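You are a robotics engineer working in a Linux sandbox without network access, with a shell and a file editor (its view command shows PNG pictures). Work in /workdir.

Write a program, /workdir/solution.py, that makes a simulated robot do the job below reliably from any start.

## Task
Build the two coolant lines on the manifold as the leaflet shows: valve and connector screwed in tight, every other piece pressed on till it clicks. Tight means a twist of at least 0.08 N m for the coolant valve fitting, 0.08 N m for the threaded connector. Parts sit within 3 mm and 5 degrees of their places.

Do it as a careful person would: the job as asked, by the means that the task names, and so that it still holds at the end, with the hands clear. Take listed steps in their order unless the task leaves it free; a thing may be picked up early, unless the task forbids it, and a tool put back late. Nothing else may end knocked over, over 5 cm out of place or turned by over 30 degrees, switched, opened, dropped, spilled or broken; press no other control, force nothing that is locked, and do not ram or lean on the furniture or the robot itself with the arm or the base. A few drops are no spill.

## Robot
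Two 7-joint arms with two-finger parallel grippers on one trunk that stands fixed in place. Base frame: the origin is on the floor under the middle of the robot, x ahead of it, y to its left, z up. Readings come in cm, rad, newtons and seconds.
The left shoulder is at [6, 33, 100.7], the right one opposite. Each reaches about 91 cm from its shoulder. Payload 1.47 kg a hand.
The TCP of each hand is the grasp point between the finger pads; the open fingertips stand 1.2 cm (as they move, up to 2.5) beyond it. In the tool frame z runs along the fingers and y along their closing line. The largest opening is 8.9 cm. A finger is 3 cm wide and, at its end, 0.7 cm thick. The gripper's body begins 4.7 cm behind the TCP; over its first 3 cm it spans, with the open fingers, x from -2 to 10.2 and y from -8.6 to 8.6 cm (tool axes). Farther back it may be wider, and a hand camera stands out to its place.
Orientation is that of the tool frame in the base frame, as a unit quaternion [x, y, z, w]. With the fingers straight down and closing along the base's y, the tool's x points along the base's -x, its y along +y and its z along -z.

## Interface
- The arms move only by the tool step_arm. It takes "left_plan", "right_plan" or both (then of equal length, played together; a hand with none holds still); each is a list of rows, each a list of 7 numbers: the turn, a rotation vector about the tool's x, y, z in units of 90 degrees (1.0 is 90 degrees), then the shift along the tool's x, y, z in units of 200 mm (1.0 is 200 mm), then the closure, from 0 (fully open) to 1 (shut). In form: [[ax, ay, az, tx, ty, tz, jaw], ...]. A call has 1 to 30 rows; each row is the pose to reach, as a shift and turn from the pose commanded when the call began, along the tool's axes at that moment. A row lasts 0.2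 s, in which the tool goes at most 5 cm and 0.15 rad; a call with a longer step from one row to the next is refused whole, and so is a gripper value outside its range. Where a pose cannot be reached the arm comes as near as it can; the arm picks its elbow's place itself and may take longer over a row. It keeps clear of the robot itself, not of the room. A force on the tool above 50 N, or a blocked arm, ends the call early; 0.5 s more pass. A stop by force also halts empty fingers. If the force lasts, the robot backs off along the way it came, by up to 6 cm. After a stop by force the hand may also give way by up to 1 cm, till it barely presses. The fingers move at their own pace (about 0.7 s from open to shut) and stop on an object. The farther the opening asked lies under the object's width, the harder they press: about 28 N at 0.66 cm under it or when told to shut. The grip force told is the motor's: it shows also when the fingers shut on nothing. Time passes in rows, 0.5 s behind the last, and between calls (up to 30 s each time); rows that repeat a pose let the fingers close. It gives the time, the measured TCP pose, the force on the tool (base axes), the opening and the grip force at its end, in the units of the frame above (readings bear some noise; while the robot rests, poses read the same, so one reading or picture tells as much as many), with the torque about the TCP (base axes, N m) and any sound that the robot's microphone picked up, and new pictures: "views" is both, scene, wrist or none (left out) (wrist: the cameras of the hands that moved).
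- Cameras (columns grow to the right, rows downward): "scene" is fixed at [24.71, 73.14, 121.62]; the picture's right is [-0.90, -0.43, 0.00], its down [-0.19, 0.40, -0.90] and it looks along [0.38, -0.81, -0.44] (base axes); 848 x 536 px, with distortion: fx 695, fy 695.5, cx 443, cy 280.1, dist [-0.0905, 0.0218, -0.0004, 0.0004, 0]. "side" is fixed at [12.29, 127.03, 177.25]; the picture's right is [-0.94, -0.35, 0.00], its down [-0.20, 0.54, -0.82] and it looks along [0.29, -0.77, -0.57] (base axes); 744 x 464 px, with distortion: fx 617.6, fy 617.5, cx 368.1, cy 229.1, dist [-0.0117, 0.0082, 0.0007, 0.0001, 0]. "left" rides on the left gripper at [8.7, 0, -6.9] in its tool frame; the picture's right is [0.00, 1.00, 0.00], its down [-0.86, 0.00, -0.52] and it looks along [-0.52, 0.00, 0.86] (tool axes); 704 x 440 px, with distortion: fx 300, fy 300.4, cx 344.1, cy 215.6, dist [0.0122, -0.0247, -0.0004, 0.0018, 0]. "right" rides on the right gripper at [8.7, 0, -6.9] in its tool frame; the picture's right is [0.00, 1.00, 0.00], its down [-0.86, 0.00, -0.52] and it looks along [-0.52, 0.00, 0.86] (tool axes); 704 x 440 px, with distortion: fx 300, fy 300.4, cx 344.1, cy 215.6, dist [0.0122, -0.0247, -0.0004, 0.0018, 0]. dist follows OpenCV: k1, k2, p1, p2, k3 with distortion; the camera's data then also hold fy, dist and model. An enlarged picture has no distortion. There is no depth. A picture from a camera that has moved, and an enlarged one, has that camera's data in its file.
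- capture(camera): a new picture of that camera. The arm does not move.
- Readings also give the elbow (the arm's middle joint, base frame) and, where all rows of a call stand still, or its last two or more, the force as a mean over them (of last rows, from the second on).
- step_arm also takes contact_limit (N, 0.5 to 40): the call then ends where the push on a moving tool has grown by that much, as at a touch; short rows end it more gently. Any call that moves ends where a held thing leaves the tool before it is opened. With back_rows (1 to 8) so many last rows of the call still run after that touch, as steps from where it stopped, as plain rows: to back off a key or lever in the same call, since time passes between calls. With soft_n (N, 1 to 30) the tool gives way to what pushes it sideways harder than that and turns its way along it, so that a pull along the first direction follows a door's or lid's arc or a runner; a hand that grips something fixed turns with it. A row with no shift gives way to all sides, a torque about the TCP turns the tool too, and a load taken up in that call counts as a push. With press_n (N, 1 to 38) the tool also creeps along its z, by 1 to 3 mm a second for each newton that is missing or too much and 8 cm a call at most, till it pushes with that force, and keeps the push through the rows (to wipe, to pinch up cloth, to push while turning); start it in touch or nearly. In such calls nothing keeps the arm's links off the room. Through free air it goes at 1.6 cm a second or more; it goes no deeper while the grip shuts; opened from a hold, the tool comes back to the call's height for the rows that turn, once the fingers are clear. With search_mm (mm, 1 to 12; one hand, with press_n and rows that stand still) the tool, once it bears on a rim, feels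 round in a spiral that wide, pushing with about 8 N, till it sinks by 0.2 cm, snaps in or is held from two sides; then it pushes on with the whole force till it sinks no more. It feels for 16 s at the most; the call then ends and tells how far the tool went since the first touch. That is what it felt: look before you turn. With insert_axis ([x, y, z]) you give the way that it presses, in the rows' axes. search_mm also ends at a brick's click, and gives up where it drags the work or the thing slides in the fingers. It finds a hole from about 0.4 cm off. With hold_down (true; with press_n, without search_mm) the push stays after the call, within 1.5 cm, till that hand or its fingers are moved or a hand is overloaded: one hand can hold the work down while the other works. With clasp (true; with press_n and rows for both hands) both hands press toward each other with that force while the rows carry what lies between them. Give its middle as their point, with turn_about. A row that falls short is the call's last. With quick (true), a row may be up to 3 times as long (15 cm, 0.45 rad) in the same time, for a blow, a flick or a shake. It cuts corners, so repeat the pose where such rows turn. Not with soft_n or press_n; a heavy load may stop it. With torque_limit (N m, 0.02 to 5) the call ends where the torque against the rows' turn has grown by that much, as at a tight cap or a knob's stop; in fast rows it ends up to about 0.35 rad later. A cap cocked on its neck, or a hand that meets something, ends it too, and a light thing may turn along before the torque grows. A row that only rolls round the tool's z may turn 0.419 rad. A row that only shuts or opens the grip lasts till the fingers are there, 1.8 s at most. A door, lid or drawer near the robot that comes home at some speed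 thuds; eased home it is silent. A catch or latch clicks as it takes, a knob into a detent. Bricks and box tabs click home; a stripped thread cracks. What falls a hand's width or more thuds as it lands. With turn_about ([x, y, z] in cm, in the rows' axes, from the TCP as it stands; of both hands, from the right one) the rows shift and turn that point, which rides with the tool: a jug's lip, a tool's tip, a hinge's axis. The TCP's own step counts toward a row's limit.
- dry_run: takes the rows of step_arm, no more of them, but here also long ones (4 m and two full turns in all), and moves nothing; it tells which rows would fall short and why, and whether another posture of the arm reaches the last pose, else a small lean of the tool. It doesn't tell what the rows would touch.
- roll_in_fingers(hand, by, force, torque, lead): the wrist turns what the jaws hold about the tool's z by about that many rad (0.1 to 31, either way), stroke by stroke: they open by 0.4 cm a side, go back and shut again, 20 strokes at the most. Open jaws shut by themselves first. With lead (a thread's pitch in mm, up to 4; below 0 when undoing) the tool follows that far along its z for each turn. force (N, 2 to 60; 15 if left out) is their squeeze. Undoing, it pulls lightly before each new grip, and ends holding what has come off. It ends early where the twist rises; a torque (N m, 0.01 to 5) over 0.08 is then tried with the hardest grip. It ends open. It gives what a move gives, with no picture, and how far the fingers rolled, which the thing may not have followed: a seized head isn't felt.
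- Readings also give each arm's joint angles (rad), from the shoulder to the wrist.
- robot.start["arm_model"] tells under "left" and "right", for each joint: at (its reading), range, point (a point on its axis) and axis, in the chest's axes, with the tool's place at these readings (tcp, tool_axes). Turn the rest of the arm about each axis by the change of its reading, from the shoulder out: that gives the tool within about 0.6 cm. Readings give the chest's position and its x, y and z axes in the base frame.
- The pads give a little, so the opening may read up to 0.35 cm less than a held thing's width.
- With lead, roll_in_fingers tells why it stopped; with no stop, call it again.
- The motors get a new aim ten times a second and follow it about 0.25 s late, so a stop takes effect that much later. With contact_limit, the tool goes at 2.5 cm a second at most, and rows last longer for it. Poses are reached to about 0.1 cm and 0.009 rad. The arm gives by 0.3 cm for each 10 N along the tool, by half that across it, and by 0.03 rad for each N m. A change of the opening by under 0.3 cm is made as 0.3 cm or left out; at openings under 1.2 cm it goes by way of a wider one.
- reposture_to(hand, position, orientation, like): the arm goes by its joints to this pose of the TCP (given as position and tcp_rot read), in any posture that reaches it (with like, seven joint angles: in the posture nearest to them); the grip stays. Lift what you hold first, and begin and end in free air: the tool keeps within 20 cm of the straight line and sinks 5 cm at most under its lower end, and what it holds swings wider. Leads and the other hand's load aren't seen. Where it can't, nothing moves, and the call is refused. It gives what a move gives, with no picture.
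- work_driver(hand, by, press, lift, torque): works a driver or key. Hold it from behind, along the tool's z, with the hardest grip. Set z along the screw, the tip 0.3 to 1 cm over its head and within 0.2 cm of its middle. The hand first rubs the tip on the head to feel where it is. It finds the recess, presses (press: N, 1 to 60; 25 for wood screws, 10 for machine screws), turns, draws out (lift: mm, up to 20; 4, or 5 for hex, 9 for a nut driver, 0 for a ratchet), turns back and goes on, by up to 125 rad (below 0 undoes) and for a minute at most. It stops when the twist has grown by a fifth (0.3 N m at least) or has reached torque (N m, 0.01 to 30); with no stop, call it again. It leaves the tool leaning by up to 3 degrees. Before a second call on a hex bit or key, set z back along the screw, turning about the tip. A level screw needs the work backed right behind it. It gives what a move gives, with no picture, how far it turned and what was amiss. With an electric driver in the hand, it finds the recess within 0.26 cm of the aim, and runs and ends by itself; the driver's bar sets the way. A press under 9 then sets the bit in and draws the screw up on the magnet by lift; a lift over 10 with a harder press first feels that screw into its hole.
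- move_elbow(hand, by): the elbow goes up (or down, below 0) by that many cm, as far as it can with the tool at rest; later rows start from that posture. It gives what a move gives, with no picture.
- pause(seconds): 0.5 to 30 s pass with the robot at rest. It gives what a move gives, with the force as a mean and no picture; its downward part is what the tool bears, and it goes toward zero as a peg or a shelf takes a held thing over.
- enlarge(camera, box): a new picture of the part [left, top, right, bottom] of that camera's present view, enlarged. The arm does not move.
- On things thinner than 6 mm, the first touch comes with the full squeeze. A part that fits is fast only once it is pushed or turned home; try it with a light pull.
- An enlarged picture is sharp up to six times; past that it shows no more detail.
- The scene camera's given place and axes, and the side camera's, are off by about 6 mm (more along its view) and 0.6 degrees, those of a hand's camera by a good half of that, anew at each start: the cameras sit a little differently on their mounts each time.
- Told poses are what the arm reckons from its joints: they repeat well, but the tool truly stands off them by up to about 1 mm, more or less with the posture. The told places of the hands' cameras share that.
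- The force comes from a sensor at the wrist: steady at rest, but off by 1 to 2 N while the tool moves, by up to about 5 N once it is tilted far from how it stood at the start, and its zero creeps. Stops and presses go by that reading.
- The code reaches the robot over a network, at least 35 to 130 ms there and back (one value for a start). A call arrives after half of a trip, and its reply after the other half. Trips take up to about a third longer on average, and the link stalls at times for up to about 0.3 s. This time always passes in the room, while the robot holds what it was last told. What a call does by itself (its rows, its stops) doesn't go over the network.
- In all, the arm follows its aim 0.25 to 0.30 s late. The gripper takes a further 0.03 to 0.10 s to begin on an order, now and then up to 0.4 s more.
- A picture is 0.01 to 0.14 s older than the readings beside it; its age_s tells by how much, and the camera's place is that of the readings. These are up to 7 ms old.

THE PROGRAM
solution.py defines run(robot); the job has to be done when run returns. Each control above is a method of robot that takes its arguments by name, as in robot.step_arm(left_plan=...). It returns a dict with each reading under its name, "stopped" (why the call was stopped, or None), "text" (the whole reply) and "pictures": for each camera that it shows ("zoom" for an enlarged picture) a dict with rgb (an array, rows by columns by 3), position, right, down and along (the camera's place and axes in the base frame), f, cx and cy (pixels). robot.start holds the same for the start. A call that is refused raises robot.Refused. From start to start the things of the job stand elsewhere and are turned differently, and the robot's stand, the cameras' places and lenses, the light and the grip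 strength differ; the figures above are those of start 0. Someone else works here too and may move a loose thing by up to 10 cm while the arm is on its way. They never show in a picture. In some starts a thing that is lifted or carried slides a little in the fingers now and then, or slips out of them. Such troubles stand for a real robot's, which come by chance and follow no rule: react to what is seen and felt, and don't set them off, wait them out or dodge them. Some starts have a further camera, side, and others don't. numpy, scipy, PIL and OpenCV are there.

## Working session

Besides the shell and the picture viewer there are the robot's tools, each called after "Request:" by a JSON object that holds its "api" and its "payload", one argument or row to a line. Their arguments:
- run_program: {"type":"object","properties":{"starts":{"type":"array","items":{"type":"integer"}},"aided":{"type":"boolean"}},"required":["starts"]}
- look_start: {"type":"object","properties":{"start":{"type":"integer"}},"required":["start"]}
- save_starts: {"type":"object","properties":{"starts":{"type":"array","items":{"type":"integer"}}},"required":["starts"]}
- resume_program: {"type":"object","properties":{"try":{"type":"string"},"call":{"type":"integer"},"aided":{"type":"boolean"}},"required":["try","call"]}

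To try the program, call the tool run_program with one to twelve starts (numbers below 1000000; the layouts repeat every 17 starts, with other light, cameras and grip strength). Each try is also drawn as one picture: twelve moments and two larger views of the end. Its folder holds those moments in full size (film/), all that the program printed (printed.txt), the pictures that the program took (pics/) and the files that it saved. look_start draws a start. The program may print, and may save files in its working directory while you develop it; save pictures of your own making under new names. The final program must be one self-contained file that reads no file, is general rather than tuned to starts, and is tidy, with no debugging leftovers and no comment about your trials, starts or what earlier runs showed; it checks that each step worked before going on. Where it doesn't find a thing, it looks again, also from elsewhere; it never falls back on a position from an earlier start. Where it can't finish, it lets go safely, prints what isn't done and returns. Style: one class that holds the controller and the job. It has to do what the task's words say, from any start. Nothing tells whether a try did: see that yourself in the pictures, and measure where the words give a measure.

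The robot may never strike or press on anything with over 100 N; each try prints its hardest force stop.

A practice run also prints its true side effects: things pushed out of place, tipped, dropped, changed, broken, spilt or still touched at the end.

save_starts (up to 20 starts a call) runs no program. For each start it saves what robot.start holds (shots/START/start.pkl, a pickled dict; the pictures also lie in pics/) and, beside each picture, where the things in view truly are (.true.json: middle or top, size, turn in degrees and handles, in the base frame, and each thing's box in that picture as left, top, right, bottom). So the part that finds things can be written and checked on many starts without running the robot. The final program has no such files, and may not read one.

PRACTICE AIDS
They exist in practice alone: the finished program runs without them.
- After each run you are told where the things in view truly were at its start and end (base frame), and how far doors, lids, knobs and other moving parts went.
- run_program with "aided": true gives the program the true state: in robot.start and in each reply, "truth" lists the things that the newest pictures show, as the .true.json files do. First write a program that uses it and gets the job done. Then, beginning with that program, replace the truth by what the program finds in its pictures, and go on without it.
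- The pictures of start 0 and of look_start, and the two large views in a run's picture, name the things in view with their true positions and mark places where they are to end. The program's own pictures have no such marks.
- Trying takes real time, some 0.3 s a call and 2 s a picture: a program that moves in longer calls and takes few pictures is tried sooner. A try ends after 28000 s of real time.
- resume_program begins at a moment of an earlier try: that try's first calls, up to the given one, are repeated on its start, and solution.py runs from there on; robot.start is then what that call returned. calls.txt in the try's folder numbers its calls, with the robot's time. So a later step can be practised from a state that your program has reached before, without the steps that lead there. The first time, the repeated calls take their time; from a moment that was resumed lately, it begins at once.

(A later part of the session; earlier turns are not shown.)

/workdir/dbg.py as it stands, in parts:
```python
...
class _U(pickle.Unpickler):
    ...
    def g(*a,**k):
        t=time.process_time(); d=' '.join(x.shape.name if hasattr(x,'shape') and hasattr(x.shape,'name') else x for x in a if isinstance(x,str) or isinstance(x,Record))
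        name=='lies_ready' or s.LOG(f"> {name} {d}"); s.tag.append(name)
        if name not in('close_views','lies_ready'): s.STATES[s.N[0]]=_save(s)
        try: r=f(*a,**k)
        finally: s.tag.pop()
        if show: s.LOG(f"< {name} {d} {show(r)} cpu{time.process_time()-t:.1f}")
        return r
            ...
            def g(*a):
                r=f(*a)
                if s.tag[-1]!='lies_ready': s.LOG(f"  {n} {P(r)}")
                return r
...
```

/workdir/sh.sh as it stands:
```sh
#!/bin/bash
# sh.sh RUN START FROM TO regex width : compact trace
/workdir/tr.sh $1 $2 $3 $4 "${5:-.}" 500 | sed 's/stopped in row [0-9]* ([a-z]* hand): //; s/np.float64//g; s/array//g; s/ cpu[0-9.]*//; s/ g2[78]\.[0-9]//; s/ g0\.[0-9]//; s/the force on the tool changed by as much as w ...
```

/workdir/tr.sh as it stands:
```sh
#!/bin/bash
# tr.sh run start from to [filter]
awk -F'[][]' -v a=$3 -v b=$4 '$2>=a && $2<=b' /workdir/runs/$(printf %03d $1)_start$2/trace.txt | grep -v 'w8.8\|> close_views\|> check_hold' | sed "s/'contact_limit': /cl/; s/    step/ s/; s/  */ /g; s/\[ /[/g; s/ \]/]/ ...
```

```bash
cd /workdir && ./sh.sh 63 64 479 557 . 170 | grep -v "go \|elbow\|close_views"; echo; ./sh.sh 63 73 464 525 . 170 | grep -v "go \|elbow\|close_views"
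```

```text
[479] < examine valve {'high': 0.531, 'twist': 0.232, 'askew': 0.232}
[479] > screw_in valve
[482] s r p[0.04 3.62 12.83] F[-0.1 -0.1 -0.4] Tz-0.02 w2.76 aim-p[-0.04 -0.02 -0.] n2 q[0.53 0.72 -0.02 1.36 0.01 1.06 -0.77]
[483] s r {cl8} p[0.01 3.6 11.37] F[-0.1 -0.3 -0.3] Tz-0.02 w2.76 aim-p[-0.01 0. -0.04] n2 q[0.53 0.73 -0.02 1.38 0.01 1.03 -0.77]
[484] s r {cl8} p[0.01 3.64 9.76] F[-0.2 -0.1 -0.4] Tz-0.02 w2.76 aim-p[-0.01 -0.04 0.07] n7 q[0.52 0.75 -0.01 1.39 0.01 1. -0.78]
[485] s r p[-0. 3.64 9.78] F[-0.5 -0.1 -0.3] Tz0.0 w1.48 aim-p[0.01 0. -0.02] n2 q[0.52 0.75 -0.01 1.39 0.01 1. -0.78]
[486] s r p[-0. 3.66 9.78] F[-2.1 0.6 2.7] Tz-0.01 w1.48 aim-p[0. -0.06 -0.25] n4 q[0.53 0.76 -0.01 1.39 0.01 1. -0.76]
[487] s r p[0.01 3.64 9.76] F[-1.9 0.7 2.6] Tz0.0 w1.48 aim-p[-0.01 -0.04 -0.23] n8 q[0.63 0.76 -0.15 1.39 0.13 1. -0.03]
[488] s r p[0.01 3.64 9.76] F[-0.2 0.5 -0.2] Tz-0.01 w1.48 aim-p[0. 0. 0.] n2 q[0.63 0.76 -0.15 1.39 0.13 1. -0.03]
[489] roll r p[-0.01 3.63 9.4] F[0.2 -0.2 -0.5] Tz-0.02 w2.23 fingers rolled: 17.558 strokes: 7 
[490] s r p[-0.01 3.63 9.4] F[0.3 -0.1 -0.4] Tz-0.02 w1.44 aim-p[0. 0. 0.] n2 q[0.7 0.78 -0.26 1.38 0.2 1.01 1.78]
[491] s r p[-0.01 3.63 9.4] F[0.2 -0.2 -0.4] Tz-0.02 w2.76 aim-p[0. 0. 0.] n2 q[0.7 0.78 -0.26 1.38 0.2 1.01 1.78]
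[492] s r {cl8} p[0.02 3.59 12.85] F[-0.2 -0.1 -0.5] Tz-0.02 w2.76 aim-p[-0.03 0.04 0.03] n4 q[0.71 0.73 -0.27 1.36 0.19 1.08 1.79]
[492] > tighten valve
[495] s r p[-0. 3.64 12.87] F[0. -0.2 -0.4] Tz-0.01 w2.76 aim-p[0. -0.04 0.01] n2 q[0.49 0.71 0.04 1.37 -0.03 1.06 0.3]
[496] s r {cl8} p[-0. 3.63 10.83] F[-0.2 -0. -0.3] Tz-0.02 w2.71 aim-p[0. -0.03 -0.03] n3 q[0.49 0.74 0.04 1.39 -0.03 1.01 0.3]
[497] s r {cl8} p[-0.07 3.61 9.31] F[-0.4 0.2 0.9] Tz-0.03 w2.76 aim-p[0.07 -0.01 -0.01] n7 q[0.49 0.76 0.04 1.4 -0.03 0.98 0.31]
[498] s r p[-0.08 3.61 9.34] F[-0.4 0.2 0.6] Tz0.0 w1.48 aim-p[0.01 0. -0.03] n2 q[0.49 0.76 0.04 1.4 -0.03 0.98 0.31]
[499] s r p[-0.08 3.62 9.34] F[-0.5 -0.4 2.] Tz-0.02 w1.48 aim-p[0.01 -0.01 -0.03] n2 q[0.5 0.76 0.02 1.4 -0.02 0.98 0.39]
[500] s r p[-0.08 3.62 9.33] F[-0.9 -0.1 2.6] Tz0.0 w1.48 aim-p[0.01 -0.01 -0.02] n2 q[0.52 0.76 0. 1.4 -0. 0.98 0.49]
[501] s r p[-0.08 3.63 9.33] F[-0.5 0.1 2.2] Tz-0.01 w1.48 aim-p[0.01 -0.02 -0.02] n2 q[0.53 0.76 -0.02 1.4 0.01 0.98 0.58]
[502] s r p[-0.07 3.63 9.33] F[-0.6 1.6 2.3] Tz-0.01 w1.48 aim-p[0. -0.02 -0.02] n2 q[0.54 0.76 -0.04 1.4 0.03 0.98 0.67]
[503] s r p[-0.07 3.63 9.33] F[-1.3 2.3 2.3] Tz0.02 w1.48 aim-p[0. -0.02 -0.02] n2 q[0.56 0.76 -0.05 1.4 0.04 0.98 0.76]
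[504] s r p[-0.07 3.63 9.33] F[-0.9 2.1 2.3] Tz0.03 w1.48 aim-p[0. -0.02 -0.02] n2 q[0.56 0.76 -0.06 1.4 0.05 0.98 0.8]
[505] s r p[-0.07 3.63 9.33] F[-0.9 2.1 2.5] Tz0.05 w1.48 aim-p[0. -0.02 -0.02] n2 q[0.56 0.76 -0.07 1.4 0.06 0.99 0.83]
[506] s r p[-0.07 3.63 9.32] F[-0.8 2.3 2.2] Tz0.06 w1.48 aim-p[0. -0.02 -0.01] n2 q[0.57 0.76 -0.08 1.4 0.07 0.99 0.87]
[507] s r p[-0.07 3.63 9.32] F[-1.1 2.5 2.3] Tz0.07 w1.48 aim-p[0. -0.02 -0.01] n2 q[0.58 0.76 -0.08 1.4 0.07 0.99 0.91]
[508] s r p[-0.07 3.64 9.32] F[-1.2 2.7 2.3] Tz0.06 w1.48 aim-p[0. -0.03 -0.01] n2 q[0.58 0.76 -0.09 1.4 0.08 0.99 0.94]
[509] s r p[-0.06 3.64 9.32] F[-1.4 2.1 2.2] Tz0.09 w1.48 aim-p[-0.01 -0.03 -0.01] n2 q[0.58 0.76 -0.1 1.39 0.09 0.99 0.98]
[510] s r p[-0.06 3.64 9.32] F[-1.7 2.6 1.9] Tz0.1 w1.48 aim-p[-0.01 -0.03 -0.01] n2 q[0.59 0.76 -0.1 1.39 0.09 0.99 1.01]
[511] s r p[-0.05 3.63 9.32] F[-0.3 1.8 -0.1] Tz-0.01 w1.48 aim-p[-0.01 0.01 0.] n2 q[0.58 0.76 -0.1 1.39 0.1 0.99 1.01]
[512] s r p[-0.05 3.61 9.29] F[-0.2 -0.2 -0.6] Tz-0.03 w2.83 aim-p[-0. 0.02 0.03] n2 q[0.58 0.76 -0.1 1.39 0.1 0.99 1.]
[513] s r {cl8} p[0.04 3.65 12.87] F[-0.5 -0.1 -0.3] Tz-0.02 w2.83 aim-p[-0.09 -0.04 0.03] n4 q[0.58 0.72 -0.1 1.36 0.09 1.07 1.]
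[513] > examine valve
[521] < examine valve {'high': 0.124, 'twist': 0.375, 'askew': 0.375}
[521] > turn_valve_on valve
[524] s r p[-0.03 3.61 10.6] F[-0.2 -0. -0.4] Tz-0.02 w3.48 aim-p[0.03 -0.01 0.04] n2 q[0.72 0.77 -0.29 1.38 0.24 1.03 0.01]
[525] s r {cl8} p[-0.05 3.6 10.9] F[-0.4 -0. -0.3] Tz-0.03 w3.48 aim-p[0.05 0. -0.01] n2 q[0.72 0.76 -0.29 1.38 0.23 1.04 0.02]
[526] s r {cl8} p[0.07 3.53 7.66] F[-0.3 -0.1 -0.6] Tz-0.02 w3.48 aim-p[-0.07 0.07 -0.02] n12 q[0.72 0.81 -0.28 1.39 0.24 0.98 0.01]
[527] s r p[0.02 3.62 7.67] F[-1.1 2.4 -0.3] Tz-0.02 w2.21 aim-p[0.05 -0.09 -0.01] n2 q[0.72 0.81 -0.28 1.39 0.25 0.98 0.01]
[528] s r p[-0.05 3.61 7.66] F[-1.5 2.5 0.] Tz0.21 w2.11 aim-p[0.12 -0.08 0.] n14 q[0.76 0.81 -0.34 1.4 0.3 0.98 0.35]
[529] s r p[-0.05 3.6 7.66] F[-0.9 1.5 -0.2] Tz0.01 w2.11 aim-p[-0. 0.01 0.] n2 q[0.76 0.81 -0.34 1.4 0.3 0.98 0.35]
[530] s r p[-0.05 3.6 7.66] F[-0.4 0.2 -0.5] Tz-0.02 w3.4 aim-p[0. 0. 0.] n2 q[0.76 0.81 -0.34 1.4 0.3 0.98 0.35]
[531] s r {cl8} p[-0.15 3.61 12.42] F[-0.1 -0. -0.5] Tz-0.02 w3.44 aim-p[0.1 -0.01 0.04] n5 q[0.76 0.74 -0.35 1.37 0.27 1.07 0.36]
[531] > examine valve
[539] < examine valve {'high': 0.119, 'twist': 0.229, 'askew': 0.229}
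[539] > turn_valve_on valve
[542] s r p[0.08 3.61 10.63] F[-0.3 0.1 -0.5] Tz-0.01 w3.52 aim-p[-0.08 -0.01 0.01] n2 q[0.76 0.77 -0.35 1.38 0.28 1.03 0.13]
[543] s r {cl8} p[0.08 3.62 10.85] F[-0.2 -0. -0.4] Tz-0.02 w3.52 aim-p[-0.08 -0.02 0.04] n2 q[0.76 0.77 -0.35 1.38 0.28 1.03 0.13]
[544] s r {cl8} p[-0.05 3.55 7.64] F[-0.3 0.1 -0.5] Tz-0.02 w3.52 aim-p[0.05 0.05 -0.] n12 q[0.76 0.81 -0.34 1.4 0.29 0.98 0.13]
[545] s r p[-0.06 3.59 7.66] F[-0.4 0.4 -0.5] Tz-0.02 w2.21 aim-p[0.01 -0.04 -0.02] n2 q[0.76 0.81 -0.34 1.4 0.29 0.98 0.13]
[546] s r p[-0.08 3.6 7.65] F[-0.5 -0.2 -0.5] Tz0.23 w2.11 aim-p[0.03 -0.05 -0.01] n9 q[0.78 0.82 -0.37 1.4 0.33 0.99 0.33]
[547] s r p[-0.08 3.6 7.65] F[-0.5 0.1 -0.4] Tz0.01 w2.11 aim-p[-0. 0. 0.] n2 q[0.78 0.82 -0.37 1.4 0.33 0.99 0.33]
[548] s r p[-0.08 3.6 7.65] F[-0.7 -0.1 -0.4] Tz-0.01 w3.44 aim-p[0. 0. 0.] n2 q[0.78 0.82 -0.37 1.4 0.33 0.99 0.33]
[549] s r {cl8} p[-0.08 3.65 12.49] F[-0.3 -0.1 -0.7] Tz-0.02 w3.44 aim-p[0. -0.05 -0.04] n5 q[0.81 0.76 -0.41 1.36 0.32 1.09 0.34]
[549] > examine valve
[557] < examine valve {'high': 0.122, 'twist': 0.23, 'askew': 0.23}
[557] > carry_out connector
[557] > take connector
[557] fitting_pinch right merit2.17 val2.68 w2.20 d0.47 z[-0.17 0. -0.98] axis[0.98 0. -0.17] foot[-2.41 0. 2.33]

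[464] s r {cl8} p[-0.01 3.59 12.9] F[0.4 0. -0.8] Tz-0.02 w2.75 aim-p[-0.01 0.07 0.01] n4 q[0.6 0.93 -0.23 1.01 0.22 1.22 1.72]
[464] > tighten valve
[467] s r p[0.01 3.68 12.89] F[0.3 -0.3 -0.7] Tz-0.01 w2.75 aim-p[-0.01 -0.08 -0.02] n2 q[0.46 0.92 0.03 1.01 -0.03 1.22 0.25]
[468] s r {cl8} p[-0.03 3.69 10.83] F[0.4 -0.2 -0.3] Tz-0.01 w2.75 aim-p[0.03 -0.09 -0.03] n3 q[0.46 0.94 0.03 1.03 -0.03 1.17 0.25]
[469] s r {cl8} p[0.02 3.53 9.33] F[0.4 -0.1 -0.5] Tz-0.01 w2.75 aim-p[-0.02 0.07 -0.03] n7 q[0.46 0.95 0.03 1.05 -0.03 1.14 0.25]
[470] s r p[0.02 3.63 9.33] F[0.2 1.6 -0.5] Tz0.01 w1.47 aim-p[0. -0.1 0.] n2 q[0.46 0.95 0.03 1.05 -0.03 1.14 0.25]
[471] s r p[0.02 3.63 9.33] F[0.3 0.8 -0.5] Tz-0.02 w1.47 aim-p[0. -0.1 0.] n2 q[0.47 0.95 0.02 1.05 -0.01 1.14 0.34]
[472] s r p[0.02 3.63 9.33] F[0.5 0.2 -0.6] Tz0.02 w1.47 aim-p[0. -0.1 0.] n2 q[0.48 0.95 -0. 1.05 0. 1.14 0.44]
[473] s r p[0.02 3.62 9.33] F[0.3 0.2 -0.5] Tz0.04 w1.47 aim-p[0. -0.09 0.] n2 q[0.49 0.95 -0.02 1.05 0.02 1.14 0.53]
[474] s r p[0.02 3.62 9.33] F[0.4 0. -0.5] Tz0.06 w1.47 aim-p[0. -0.09 0.] n2 q[0.49 0.95 -0.03 1.05 0.02 1.14 0.56]
[475] s r p[0.02 3.62 9.33] F[0.3 -0.2 -0.6] Tz0.06 w1.47 aim-p[0. -0.09 0.] n2 q[0.5 0.95 -0.03 1.05 0.03 1.14 0.6]
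[476] s r p[0.02 3.62 9.32] F[0.5 -0.3 -0.5] Tz0.08 w1.47 aim-p[0. -0.09 0.01] n2 q[0.5 0.95 -0.04 1.05 0.04 1.14 0.64]
[477] s r p[0.02 3.62 9.32] F[0.6 -0.4 -0.4] Tz0.1 w1.47 aim-p[0. -0.09 0.01] n2 q[0.51 0.95 -0.05 1.05 0.04 1.14 0.68]
[478] s r p[0.02 3.62 9.32] F[0.4 -0.4 -0.2] Tz0.11 w1.47 aim-p[0. -0.09 0.01] n2 q[0.51 0.95 -0.05 1.05 0.05 1.14 0.71]
[479] s r p[0.02 3.62 9.32] F[0.6 -0.2 -0.6] Tz0.11 w1.47 aim-p[0. -0.09 0.01] n2 q[0.51 0.95 -0.06 1.05 0.05 1.14 0.75]
[480] s r p[0.02 3.62 9.32] F[0.5 -0.3 -0.5] Tz0.09 w1.47 aim-p[0. -0. 0.] n2 q[0.51 0.95 -0.06 1.05 0.05 1.14 0.75]
[481] s r p[-0.02 3.7 9.32] F[0.4 -0.3 -0.4] Tz-0.01 w2.85 aim-p[0.04 -0.08 0.] n2 q[0.52 0.95 -0.06 1.05 0.05 1.14 0.75]
[482] s r {cl8} p[0.03 3.74 12.81] F[0.5 -0.3 -0.6] Tz-0.02 w2.85 aim-p[-0.05 -0.04 0.06] n4 q[0.51 0.92 -0.06 1.01 0.05 1.22 0.75]
[482] > examine valve
[491] < examine valve {'high': 0.079, 'twist': 0.281, 'askew': 0.281}
[491] > turn_valve_on valve
[494] s r p[-0.04 3.58 10.64] F[0.4 -0.2 -0.7] Tz-0.02 w3.52 aim-p[0.04 0.02 -0.04] n2 q[0.31 0.95 0.3 1.05 -0.27 1.17 0.32]
[495] s r {cl8} p[-0.05 3.57 10.84] F[0.5 -0.2 -0.7] Tz-0.02 w3.52 aim-p[0.05 0.03 0.01] n2 q[0.31 0.95 0.3 1.05 -0.27 1.17 0.32]
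[496] s r {cl8} p[0. 3.6 7.65] F[0.5 -0.2 -0.6] Tz-0.01 w3.52 aim-p[-0. 0. -0.05] n12 q[0.31 0.99 0.29 1.07 -0.28 1.11 0.33]
[497] s r p[-0.02 3.62 7.63] F[0.8 -0.3 -0.4] Tz0.0 w2.21 aim-p[0.02 -0.02 0.02] n2 q[0.32 0.99 0.29 1.06 -0.28 1.12 0.33]
[498] s r p[-0.03 3.62 7.63] F[0.7 -0.4 -0.4] Tz0.23 w2.16 aim-p[0.03 -0.02 0.02] n11 q[0.34 0.99 0.25 1.06 -0.23 1.12 0.58]
[499] s r p[-0.03 3.62 7.63] F[0.5 -0.2 -0.5] Tz0.02 w2.16 aim-p[0. 0. 0.] n2 q[0.34 0.99 0.25 1.06 -0.23 1.12 0.58]
[500] s r p[-0.03 3.62 7.63] F[0.5 -0.1 -0.5] Tz-0.01 w3.52 aim-p[0. 0. 0.] n2 q[0.34 0.99 0.25 1.06 -0.23 1.12 0.58]
[501] s r {cl8} p[-0.02 3.69 12.42] F[0.6 -0.1 -0.8] Tz-0.02 w3.52 aim-p[-0.01 -0.07 -0.02] n5 q[0.35 0.94 0.25 1.01 -0.21 1.22 0.57]
[501] > examine valve
[508] < examine valve {'high': 0.092, 'twist': 0.169, 'askew': 0.169}
[508] > turn_valve_on valve
[511] s r p[0.01 3.6 10.64] F[0.4 -0.1 -0.5] Tz0.0 w3.47 aim-p[-0.01 0. -0.03] n2 q[0.6 0.95 -0.22 1.03 0.19 1.18 0.23]
[512] s r {cl8} p[0.04 3.6 10.82] F[0.7 -0.3 -0.6] Tz-0.01 w3.47 aim-p[-0.04 0. 0.04] n2 q[0.6 0.95 -0.22 1.03 0.19 1.18 0.23]
[513] s r {cl8} p[-0.01 3.58 7.62] F[0.3 -0.1 -0.3] Tz0.0 w3.47 aim-p[0.01 0.02 -0.01] n12 q[0.59 0.99 -0.21 1.06 0.2 1.12 0.23]
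[514] s r p[-0.01 3.62 7.64] F[0.3 1.1 -0.4] Tz-0.02 w2.21 aim-p[0. -0.04 -0.02] n2 q[0.59 0.99 -0.21 1.06 0.2 1.12 0.23]
[515] s r p[-0.02 3.62 7.64] F[0.4 0. -0.5] Tz0.22 w2.16 aim-p[0.01 -0.04 -0.02] n7 q[0.61 0.99 -0.23 1.06 0.22 1.12 0.38]
[516] s r p[-0.03 3.62 7.64] F[0.9 0.4 -0.5] Tz0.0 w2.16 aim-p[0.01 0. -0.] n2 q[0.61 0.98 -0.24 1.07 0.22 1.1 0.38]
[517] s r p[-0.03 3.61 7.64] F[0.4 -0.2 -0.6] Tz-0.01 w3.52 aim-p[-0. 0.01 0.] n2 q[0.61 0.98 -0.24 1.08 0.22 1.1 0.38]
[518] s r {cl8} p[-0.09 3.62 12.42] F[0.5 -0.1 -0.8] Tz-0.01 w3.52 aim-p[0.06 -0.01 -0.] n5 q[0.61 0.93 -0.24 1.03 0.21 1.2 0.38]
[518] > examine valve
[525] < examine valve {'high': 0.104, 'twist': 0.165, 'askew': 0.165}
[525] > carry_out connector
[525] > take connector
[525] fitting_pinch right merit2.29 val2.95 w2.20 d0.52 z[-0. -0.17 -0.98] axis[0.98 0. -0.18] foot[-2.42 -0. 2.29]
```

```bash
cd /workdir && cat > w10.py <<'E'
import re,glob
for f in sorted(glob.glob('runs/0[56]*_start*/trace.txt')):
    L=open(f).read().splitlines(); out=[]; g=set()
    for i,l in enumerate(L):
        if '< examine valve' in l:
            out.append('tw%.2f'%float(re.search(r"'twist': ([-\d.]+)",l).group(1)))
        if '> tighten valve' in l or '> turn_valve_on' in l:
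            j=i+1; tz=[]; 
            while j<len(L) and not re.match(r'\[\d+\] >',L[j]):
                m=re.search(r'Tz([-\d.]+) w([\d.]+) g([\d.]+)',L[j])
                if m:
                    tz.append(float(m.group(1)))
                    if float(m.group(3))>5: g.add(round(float(m.group(3))))
                j+=1
            if tz: out.append(('T' if 'tighten' in l else 'V')+'%.2f'%max(tz))
    if any(o[0]=='V' for o in out): print(f[5:16],sorted(g),' '.join(out))
E
python w10.py; grep -n "TIGHTENING" src/*.py
```

```text
053_start0/ [27, 28] tw-1.41 tw0.26 T0.13 tw0.05 V0.14 tw0.01
053_start2/ [27, 28, 29] tw-1.85 tw0.14 tw0.26 T0.14 tw0.10 V0.27 tw0.02
053_start3/ [27, 28] tw-2.33 tw-0.25 tw0.27 T0.13 tw0.12 V0.24 tw-0.00
053_start4/ [27, 28] tw0.04 tw0.26 T0.16 tw0.10 V0.23 tw0.02
053_start5/ [27, 28, 29] tw-1.36 tw0.26 T0.10 tw0.09 V0.25 tw0.02
053_start6/ [28] tw-2.58 tw-0.56 tw0.24 T0.12 tw0.18 V0.30 tw0.03
054_start1/ [27, 28] tw-2.36 tw-0.21 tw0.28 T0.13 tw0.13 V0.13 tw0.00
054_start11 [28] tw-2.43 tw-0.38 tw0.23 T0.15 tw0.18 V0.32 tw-0.01
054_start12 [27, 28] tw-2.51 tw-0.52 tw0.28 T0.09 tw0.25 V0.28 tw0.07 V0.26 tw0.07
054_start13 [27, 28] tw-1.27 tw0.23 T0.11 tw0.10 V0.28 tw-0.01
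054_start14 [27, 28] tw-2.54 tw-0.57 tw0.26 T0.14 tw0.14 V0.32 tw0.03
054_start15 [28] tw-1.47 tw0.29 T0.10 tw0.17 V0.24 tw0.05 V0.26 tw0.05
054_start16 [27, 28] tw-1.54 tw0.26 T0.14 tw0.14 V0.13 tw0.00
054_start3/ [27, 28] tw-2.12 tw-0.10 tw0.24 T0.14 tw0.12 V0.32 tw0.01
054_start8/ [28] tw-1.79 tw0.20 tw0.27 T0.14 tw0.12 V0.28 tw0.03
054_start9/ [27, 28] tw-2.11 tw-0.26 tw0.27 T0.15 tw0.16 V0.33 tw0.03
059_start10 [28] tw-0.83 tw0.26 T0.14 tw0.15 V0.17 tw0.00
059_start18 [28, 29] tw-2.30 tw-0.23 tw0.24 T0.13 tw0.10 V0.14 tw-0.00
059_start19 [27, 28] tw-2.09 tw-0.14 tw0.26 T0.15 tw0.13 V0.32 tw-0.01
059_start21 [27, 28] tw-2.16 tw-0.16 tw0.26 T0.15 tw0.12 V0.30 tw0.02
059_start23 [28] tw-2.64 tw-0.63 tw0.25 T0.14 tw0.13 V0.15 tw-0.00
059_start25 [27, 28, 29] tw-1.58 tw0.24 T0.14 tw0.12 V0.33 tw-0.00
059_start29 [27, 28] tw-1.28 tw0.24 T0.12 tw0.10 V0.10 tw0.01
059_start3/ [27, 28, 29] tw-1.77 tw0.21 T0.14 tw0.04 V0.14 tw-0.02
059_start30 [28] tw-2.28 tw-0.28 tw0.25 T0.15 tw0.12 V0.17 tw0.00
059_start7/ [28] tw-1.70 tw0.18 tw0.24 T0.11 tw0.10 V0.14 tw0.01
059_start9/ [27, 28, 29] tw-2.58 tw-0.53 tw0.24 T0.16 tw0.06 V0.15 tw0.01
060_start17 [28] tw-1.31 tw0.25 T0.13 tw0.19 V0.34 tw0.00
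060_start24 [27, 28, 29] tw-1.74 tw0.22 T0.14 tw0.11 V0.14 tw0.01
060_start26 [28] tw-2.62 tw-0.63 tw0.26 T0.12 tw0.16 V0.22 tw0.01
060_start27 [27, 28] tw-2.54 tw-0.56 tw0.23 T0.08 tw0.11 V0.07 tw-0.01
060_start28 [27, 28, 29] tw-1.30 tw0.25 T0.15 tw0.07 V0.26 tw0.05 V0.28 tw0.04
060_start31 [28, 29] tw-2.54 tw-0.31 tw0.27 T0.10 tw0.13 V0.12 tw0.00
060_start38 [27, 28] tw-1.79 tw0.17 tw0.23 T0.14 tw0.14 V0.13 tw0.01
060_start42 [28, 29] tw-1.58 tw0.23 T0.15 tw0.05 V0.15 tw0.01
063_start60 [27, 28] tw-2.69 tw-0.69 tw0.26 T0.14 tw0.12 V0.16 tw0.01
063_start61 [28] tw-2.51 tw-0.53 tw0.23 T0.12 tw0.12 V0.13 tw0.00
063_start62 [27, 28, 29] tw-2.49 tw-0.47 tw0.26 T0.12 tw0.19 V0.13 tw0.01
063_start63 [27, 28] tw-1.30 tw0.02 tw0.24 T0.10 tw0.13 V0.21 tw0.00
063_start64 [27, 28] tw-1.25 tw0.23 T0.10 tw0.38 V0.21 tw0.23 V0.23 tw0.23
063_start66 [27, 28] tw-1.21 tw0.23 T0.16 tw0.10 V0.14 tw0.01
063_start71 [27, 28] tw-2.30 tw-0.25 tw0.26 T0.14 tw0.14 V0.22 tw-0.01
063_start72 [27, 28] tw-2.38 tw-0.26 tw0.24 T0.14 tw0.09 V0.15 tw0.01
063_start73 [27, 28] tw-1.70 tw0.38 tw0.25 T0.11 tw0.28 V0.23 tw0.17 V0.22 tw0.17
063_start75 [27, 28] tw-1.66 tw0.22 T0.15 tw0.09 V0.16 tw0.01
src/g_class.py:4:TIGHT_NM, TIGHTENING = 0.12, 0.245
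src/g_class.py:950:            self.twist(hand, -TIGHTENING, swing=0.04)
src/g_class.py:1018:                if abs(found.twist - TIGHTENING) > 0.035:
src/g_class.py:1019:                    self.turn_in_port(step, np.clip(TIGHTENING - found.twist, -2, 2))
```

```bash
cd /workdir && cat > w11.py <<'E'
import re,glob
for f in sorted(glob.glob('runs/0[56]*_start*/trace.txt')):
    if f[5:8] not in('059','060','063'): continue
    L=open(f).read().splitlines(); out=[]
    def block(i):
        j=i+1; R=[]
        while j<len(L) and not re.match(r'\[\d+\] >',L[j]):
            m=re.search(r'p\[([^\]]*)\] F\[([^\]]*)\] Tz([-\d.]+) w([\d.]+) g([\d.]+)',L[j])
            if m: R.append(([float(x) for x in m.group(1).split()],[float(x) for x in m.group(2).split()],float(m.group(3)),float(m.group(4)),float(m.group(5)),L[j]))
            j+=1
        return R
    tp=None
    for i,l in enumerate(L):
        if '< examine valve' in l: out.append('tw%.2f'%float(re.search(r"'twist': ([-\d.]+)",l).group(1)))
        if '> turn_in_port' in l:
            R=[r for r in block(i) if r[4]>5]; out=['z%.2f/%.2f/%.2f/%.2f F%.1f%s'%(R[0][0][2],R[1][0][2],R[3][0][2],R[-1][0][2],R[3][1][2],'T' if 'TOUCH' in R[3][5] else '-')]
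        if '> screw_in valve' in l:
            R=[r for r in block(i) if r[4]>5]; out.append('S z%.2f %.2f %.2f F%.1f,%.1f'%(R[0][0][2],R[1][0][2],R[2][0][2],R[1][1][2],R[2][1][2]))
        if '> tighten valve' in l: out.append('T '+','.join('%d'%round(100*r[2]) for r in block(i) if r[4]>5))
        if '> turn_valve_on' in l: out.append('V%.2f'%max(r[2] for r in block(i)))
    if any(o[0]=='T' for o in out): print(f[6:8]+'/'+f[14:16],' '.join(out))
E
python w11.py
```

```text
59/10 z9.91/10.11/9.92/9.92 F-0.1T tw0.26 S z9.81 9.81 9.78 F3.9,4.7 T 1,0,3,3,3,0,0,1,0,2,4,10,10,12,14,5 tw0.15 V0.17 tw0.00
59/18 z9.88/10.03/9.88/9.88 F0.6T tw0.24 S z9.83 9.83 9.80 F3.6,4.1 T 2,3,2,2,3,2,2,2,2,5,5,5,7,10,11,4,11,13,-1,1,-1 tw0.10 V0.14 tw-0.00
59/19 z9.90/10.07/9.90/9.89 F0.2T tw0.26 S z9.86 9.88 9.85 F4.9,5.6 T 2,2,4,4,7,8,11,11,10,12,15,4 tw0.13 V0.32 tw-0.01
59/21 z9.80/10.06/9.81/9.82 F0.9T tw0.26 S z9.76 9.77 9.75 F6.7,4.7 T 0,-1,-1,-1,3,7,9,9,12,12,15,9 tw0.12 V0.30 tw0.02
59/22 z9.83/10.09/9.82/9.83 F3.3- tw0.25 S z9.83 9.80 9.77 F2.9,3.2 T 2,3,3,3,7,7,9,7,8,11,14,11,12,13,12,12,13,12,16,9 tw-0.01
59/23 z9.77/10.10/9.75/9.75 F-0.1T tw0.25 S z9.87 9.88 9.85 F6.4,5.9 T 1,0,0,0,6,7,11,11,14,13,9 tw0.13 V0.15 tw-0.00
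59/25 z9.82/10.13/9.80/9.80 F2.9- tw0.24 S z9.87 9.87 9.85 F4.6,4.2 T 2,2,1,3,6,8,10,10,10,12,14,3 tw0.12 V0.33 tw-0.00
59/29 z9.87/10.13/9.87/9.87 F0.7T tw0.24 S z9.87 9.86 9.84 F5.1,5.0 T -1,-2,0,3,6,6,7,10,12,12 tw0.10 V0.10 tw0.01
59/3/ z9.83/10.07/9.84/9.84 F0.7T tw0.21 S z9.73 9.73 9.71 F3.8,3.5 T 1,1,0,-1,0,0,4,6,10,11,11,14,12,0 tw0.04 V0.14 tw-0.02
59/30 z9.76/10.06/9.77/9.77 F0.2T tw0.25 S z9.78 9.77 9.74 F4.9,4.4 T 2,4,3,3,6,10,11,12,13,15,13 tw0.12 V0.17 tw0.00
59/7/ z9.79/10.12/9.79/9.79 F0.4T tw0.24 S z9.86 9.86 9.84 F8.3,6.5 T 0,-1,-1,-1,1,4,9,7,8,11,10,6,0 tw0.10 V0.14 tw0.01
59/9/ z9.85/10.08/9.84/9.84 F0.7T tw0.24 S z9.87 9.87 9.85 F5.4,6.5 T -1,1,0,2,6,10,11,12,13,14,16,3 tw0.06 V0.15 tw0.01
60/17 z9.79/10.16/9.83/9.83 F2.2- tw0.25 S z9.84 9.84 9.81 F4.3,2.8 T 3,0,1,-1,1,-1,2,1,2,2,8,9,10,11,13,9 tw0.19 V0.34 tw0.00
60/24 z9.86/10.17/9.89/9.89 F-0.7T tw0.22 S z9.83 9.83 9.81 F5.6,5.5 T 0,3,2,1,4,8,8,10,10,11,13,12,14,0 tw0.11 V0.14 tw0.01
60/26 z9.79/10.08/9.78/9.78 F0.3T tw0.26 S z9.90 9.90 9.88 F7.8,8.4 T -3,-2,-1,0,3,5,6,6,7,9,12,10 tw0.16 V0.22 tw0.01
60/27 z9.85/10.05/9.82/9.82 F1.5T tw0.23 S z9.81 9.80 9.77 F5.4,5.3 T -6,-3,-4,-2,-2,-2,-3,-1,2,-1,3,6,5,8,8,0 tw0.11 V0.07 tw-0.01
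60/28 z9.95/10.19/9.95/9.95 F0.5T tw0.25 S z9.76 9.76 9.74 F2.6,2.4 T -1,-2,-1,-3,-1,-3,-2,2,4,6,9,9,10,10,10,10,13,15,9 tw0.07 V0.26 tw0.05 V0.28 tw0.04
60/31 z9.65/9.84/9.67/9.67 F0.3T tw0.27 S z9.63 9.62 9.62 F4.1,5.2 T -3,-2,-2,-1,1,5,7,9,10,-1 tw0.13 V0.12 tw0.00
60/33 z9.84/10.06/9.82/9.83 F3.6- tw0.26 S z9.87 9.88 9.86 F4.5,4.8 T -1,0,1,0,3,4,9,9,9,14,11,11,13,10,12,14,1 tw0.01
60/38 z9.88/10.03/9.88/9.88 F-0.1T tw0.23 S z9.84 9.84 9.82 F8.2,8.2 T -2,0,0,0,2,5,7,9,10,14,1 tw0.14 V0.13 tw0.01
60/42 z9.83/10.14/9.84/9.84 F3.3- tw0.23 S z9.90 9.90 9.88 F6.2,5.5 T 0,-1,0,1,3,4,8,8,11,10,15,9 tw0.05 V0.15 tw0.01
63/60 z9.84/10.13/9.82/9.82 F0.3T tw0.26 S z9.87 9.87 9.86 F5.9,6.3 T 1,1,1,1,6,8,9,8,10,11,11,11,14,7 tw0.12 V0.16 tw0.01
63/61 z9.79/10.01/9.77/9.77 F3.5- tw0.23 S z9.81 9.81 9.76 F5.2,6.1 T 0,0,-2,-1,1,3,4,5,4,6,6,9,9,12,-1 tw0.12 V0.13 tw0.00
63/62 z9.81/10.22/9.85/9.85 F3.2- tw0.26 S z9.88 9.88 9.84 F6.2,4.8 T -2,1,1,1,4,4,3,6,7,10,12,3 tw0.19 V0.13 tw0.01
63/63 z9.80/10.04/9.80/9.81 F0.1T tw0.24 S z9.75 9.75 9.73 F5.1,4.7 T -2,-3,-4,-2,1,4,7,8,10,10,8 tw0.13 V0.21 tw0.00
63/64 z9.84/10.14/9.87/9.87 F-0.4T tw0.23 S z9.78 9.78 9.76 F2.7,2.6 T 0,-2,0,-1,-1,2,3,5,6,7,6,9,10,-1 tw0.38 V0.21 tw0.23 V0.23 tw0.23
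63/66 z9.94/10.14/9.96/9.96 F0.7T tw0.23 S z9.86 9.87 9.82 F5.3,4.2 T 3,3,2,2,1,1,3,1,2,5,7,10,12,13,12,16,13 tw0.10 V0.14 tw0.01
63/69 z9.87/10.05/9.86/9.86 F0.6T tw0.23 S z9.79 9.78 9.74 F3.7,4.7 T 2,-1,-1,-1,-1,3,6,5,8,10,10,12,10,12,9,13,10,13,18,2 tw-0.05
63/71 z9.84/10.14/9.85/9.85 F2.1- tw0.26 S z9.84 9.84 9.81 F4.6,5.2 T 2,1,2,3,4,8,9,11,13,14,11 tw0.14 V0.22 tw-0.01
63/72 z9.90/10.07/9.90/9.90 F0.3T tw0.24 S z9.83 9.83 9.85 F6.0,6.5 T 1,-1,-1,0,3,6,6,1,10,10,14,-10 tw0.09 V0.15 tw0.01
63/73 z9.83/10.12/9.82/9.82 F-0.1T tw0.25 S z9.85 9.84 9.79 F3.7,4.4 T 1,-2,2,4,6,6,8,10,11,11,9 tw0.28 V0.23 tw0.17 V0.22 tw0.17
63/74 z9.82/10.06/9.81/9.81 F0.1T tw0.24 S z9.82 9.81 9.80 F3.8,3.5 T 2,3,2,3,6,8,9,10,13,11,12,13,15,9 tw-0.00
63/75 z9.92/10.14/9.93/9.93 F1.0T tw0.22 S z9.79 9.79 9.76 F7.5,7.1 T 2,1,2,1,7,8,9,9,10,11,13,15,13 tw0.09 V0.16 tw0.01
```

```bash
cd /workdir && cat rs.sh mk.sh; cat x2.py | head -30; sed -n 770,848p src/g_class.py; sed -n 25,98p src/c_parts.py
```

```text
#!/bin/bash
# rs.sh RUN START CALL [expfile] [settings]
cd /workdir; R=$(python -c "
import pickle,base64
print('RESUME=(%d,%r)'%($3,base64.b64encode(pickle.load(open('runs/%03d_start$2/log.pkl'%$1,'rb'))['states'][$3])))")
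(cat src/*.py dbg.py; echo "$R"; [ -n "$4" ] && cat $4; echo "${5}") > solution.py; python -c "import ast;ast.parse(open('solution.py').read())"
#!/bin/bash
cd /workdir; if [ "$1" = final ]; then cat src/*.py > solution.py; else (cat src/*.py dbg.py; echo "${1}") > solution.py; fi; python -c "import ast;ast.parse(open('solution.py').read())"
def EXP(s,robot):
    st=s.steps[3]; nz=s.steps[4]; foot=st.frame[:3,3]
    tell(s,'before','branch round')
    for turn in (-0.1,-0.15,0.2,0.1):
        tw=s.branch_twist(st); print('twist',np.degrees(tw))
        nz.part.frame = turned(nz.frame, rot_z(tw), foot)
        hand = s.pinch_top(nz, turn * Z, headings=(0, 180),crown=(0.3,2.0))[0]
        tell(s,'gripped','branch round')
        s.lead(hand, turned(s.tool(hand), rot_z(turn), foot))
        tell(s,f'led {np.degrees(turn):.1f}','branch round')
        s.let_go_of_top(hand)
        tell(s,'let go','branch round')
    s.aim_branch(st)
    tell(s,'aimed','branch round')

        least = worth(part) + 0.3
        gains = [(shift, worth(placed) - least) for shift, placed in slides(part, heights)]
        for aside in (0, 0.6, 1.2, 1.8, 2.4):
            for (shift, gain), side in product(gains, {aside, -aside}):
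                tools = pushing_tools(part, shift, side, terrain, self.terrain) if gain > 0 else []
                for hand in hands:
                    plan = self.best_tool(hand, tools, self.terrain)
                    if plan and self.posture(hand, shifted(plan.tool, shift), plan.joints, terrain):
                        plans.append(Record(tool=plan.tool, joints=plan.joints, hand=hand, shift=shift,
                                            value=plan.value + gain - 0.08 * length(shift)))
            if plans:
                return max(plans, key=lambda plan: plan.value)
        return None

    def nudge(self, part):
        """Pushes a part out of a tight place with the fingertips, and tells whether there was a way."""
        plan = self.plan_closely(part, lambda hands: self.best_push(part, hands))
        if plan is None:
            return False
        hand = plan.hand
        self.grip(hand, 0.0)
        self.move_freely(hand, shifted(plan.tool, 2.5 * Z))
        if not self.glide(hand, plan.tool, 0.25, contact_limit=3):
            self.glide(hand, shifted(plan.tool, plan.shift + 0.5 * unit(plan.shift)), 0.3, contact_limit=5)
            self.glide(hand, shifted(self.tool(hand), -0.3 * unit(plan.shift)))
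        self.rise(hand, 4.0)
        self.survey()
        return True

    def lay_out(self):
        """Moves the parts so that each lies ready for its step, while nothing stands in the way yet."""
        dealt_with, stuck = [], []
        for _ in range(16):
            part = next((part for part in self.loose if part not in dealt_with and not self.lies_ready(part)), None)
            if part is None:
                return
            remedies = (self.nudge, self.gather) if stuck.count(part.shape) < 2 else (self.gather, self.nudge)
            if self.move_aside(part):
                dealt_with.append(part)
            elif not self.uncover(part):
                stuck.append(part.shape)
                if not any(remedy(part) for remedy in remedies):
                    dealt_with.append(part)

    def fetch(self, step):
        for _ in range(6):
            parts = [part for part in self.loose if part.shape is step.shape]
            if not parts:
                raise Setback(f"the {step.shape.name} is not to be found")
            parts.sort(key=lambda part: length(part.frame[:2, 3]))
            if any(self.take(part, lambda hands: self.fitting_pinch(part, step, hands)) for part in parts):
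                return
            remedies = self.move_aside, self.uncover, self.gather, self.nudge
            if not any(remedy(part) for remedy in remedies for part in parts):
                break
        raise Setback(f"the fingers cannot get at the {step.shape.name}")

    def set_on(self, step):
        """Carries the held part to its port or ball, and leaves it standing there."""
        hand, name = self.held.hand, step.shape.name
        tools = upright_tools(step, self.held.pose, self.held.width, self.terrain)
        plan = self.best_tool(hand, tools, self.terrain, self.joints(hand))
        if plan is None:
            raise Setback(f"the {name} is not held in a way that fits")
        foot = plan.tool @ self.held.pose
        self.hover(hand, plan.tool, plan.joints, 3.0)
        self.move_freely(hand, shifted(plan.tool, 2.5 * Z))
        self.check_hold()
        options = [tool for tool, _ in upright_tools(step, self.held.pose, self.held.width, self.terrain)]
        goal = min(options, key=lambda tool: length(rot_vector(tool[:3, :3] @ plan.tool[:3, :3].T)), default=None)
        if goal is None or length(rot_vector(goal[:3, :3] @ plan.tool[:3, :3].T)) > 0.6:
            raise Setback(f"the {name} has slid in the fingers")
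        clear = 1.9 if step.shape is FLAT_NOZZLE else 1.3
        self.move_freely(hand, shifted(goal, (clear + 0.5) * Z), 0.5)
        self.move_freely(hand, shifted(goal, clear * Z), 0.25)
        clicked = self.seat(step, goal)
        step.part = self.release(max(self.width(hand), np.ptp(step.shape.points @ self.held.pose[1, :3])))
        step.part.frame[:3, 3], step.fast = foot[:3, 3], clicked
    shares = np.array([(i, j, 12 - i - j) for i in range(13) for j in range(13 - i)]) / 12
    points = (shares @ corners).reshape(-1, 3)
    return points[np.unique(np.round(points / 0.14), axis=0, return_index=True)[1]]


def make_shape(name, colour, pieces, waist, crown=None, lie=90, wide=False, swivels=False, extra=(), nips=()):
    """A part as convex pieces.

    The waist lists the heights at which pads hold it for fitting. Nips are lesser places to take it by, as a point
    and a width along x. The crown is the fingertips' height and the width along y when it is taken from above.
    Lie is how far it is tipped when it lies on its side. A part that swivels can still be aimed once it is on.
    """
    points = np.vstack(pieces)
    ends, height = np.cumsum([len(piece) for piece in pieces]), points[:, 2].max()
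    return Record(name=name, colour=colour, points=points, pieces=list(zip([0, *ends], ends)), height=height,
                  middle=height / 2 * Z, radius=length(points - height / 2 * Z).max(), waist=np.outer(waist, Z),
                  crown=crown or (height - 1.25, 1.45), lie=np.radians(lie), wide=wide, swivels=swivels, nips=nips,
                  skin=np.vstack([skin_of(piece) for piece in [*pieces, *extra]]))


THREAD = [lathe([(0, 0.61), (0.9, 0.61)]), lathe([(0.9, 1.1), (2.1, 1.1)], 6)]
HANDLE = box_points((-0.35, -2.1, 2.25), (0.35, -1.45, 3.9), 0.35)
LEVER = np.vstack([box_points((-0.24, -2.04, 2.3), (0.24, -1.48, 3.86), 0.12),
                   lathe([(-1.15, 0.43), (-1.3, 0.43), (-1.45, 0.43)], 16)[:, [0, 2, 1]] + 3.08 * Z])
MOUTH = [lathe([(3.08, 0.3), (3.6, 0.26)], 12, at) for at in (-1.42, 1.42)]
FORK = [piece for s in (1, -1)
        for piece in (tube((0, 1.54), (1.88 * s, 2.28)), tube((2 * s, 2.47), (2 * s, 3.3)), ball(4.5, 2 * s))]
BEAD_WAISTS = (1.7 * np.arange(4)[:, None] + [0.1, 0.4, 0.7]).ravel()
VALVE = make_shape("valve", "orange",
                   THREAD + [lathe([(2.1, 0.92), (2.38, 1.1), (3.67, 1.1), (4.24, 0.59)]), ball(5.4)],
                   (2.5, 2.8, 3.1, 3.4, 3.65), extra=[HANDLE], nips=[((0, 0, 1.5), 2.2)])
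CONNECTOR = make_shape("connector", "orange", THREAD + [lathe([(2.1, 0.59), (2.6, 0.59)]), ball(3.6)],
                       (1.0, 1.25, 1.5, 1.75, 2.0), nips=[((0, 0, 3.0), 1.5)])
SHORT_HOSE = make_shape("short hose", "blue", hose(2), BEAD_WAISTS[:6], nips=[((0, 0, 3.7), 1.5)])
LONG_HOSE = make_shape("long hose", "blue", hose(4), BEAD_WAISTS)
BRANCH = make_shape("branch", "orange", [lathe([(0, 1), (0.9, 1), (1.5, 0.62)])] + FORK, (3.9,), (1.7, 1.12), 95,
                    wide=True, nips=[((0, 0, 0.45), 2.0), ((2, 0, 3.9), 1.5), ((-2, 0, 3.9), 1.5)])
ROUND_NOZZLE = make_shape("round nozzle", "orange", [lathe([(0, 1), (0.8, 1), (3.2, 0.36)])], (0.1, 0.3, 0.5, 0.7),
                          (2.3, 1.15), 106, swivels=True)
FLAT_NOZZLE = make_shape("flat nozzle", "orange",
                         [lathe([(0, 1.02), (0.86, 0.99)]), np.vstack([lathe([(0.86, 0.93)]), *MOUTH])],
                         (0.15, 0.3, 0.45, 0.6, 0.75), (2.8, 0.92), 105, wide=True, swivels=True)

SOCKET_DEPTH, JOINT, SEATED = 0.9, 0.3 * Z, 0.15
THREAD_DEPTH, LEAD_IN = 0.9, 0.5
THREAD_TURNS, THREAD_PITCH_MM = 3, 1.4


def leaflet_steps():
    """The parts in the leaflet's order, each with its finished pose and the step whose part carries it."""
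    steps = []
    for shape, under, offset in ((VALVE, None, PORTS[0]), (CONNECTOR, None, PORTS[1]), (SHORT_HOSE, 1, 0 * Y),
                                 (BRANCH, 2, 0 * Y), (ROUND_NOZZLE, 3, -2 * Y), (ROUND_NOZZLE, 3, 2 * Y),
                                 (LONG_HOSE, 0, 0 * Y), (FLAT_NOZZLE, 6, 0 * Y)):
        below = None if under is None else steps[under]
        foot = offset + (below.frame[:3, 3] + (below.shape.height - SOCKET_DEPTH) * Z if below else -THREAD_DEPTH * Z)
        steps.append(Record(shape=shape, frame=pose(rot_z(-np.pi / 2), foot), below=below, part=None,
                            fast=False, done=False))
    return steps


def middle_of(part):
    return carry(part.frame, part.shape.middle)


def distance_between(part, other):
    return length(middle_of(part) - middle_of(other))


def lying(shape, heading):
    """The turn of a part that lies on its side with its top toward a heading."""
    return rot_z(heading + np.pi / 2) @ rot(shape.lie * X)
```

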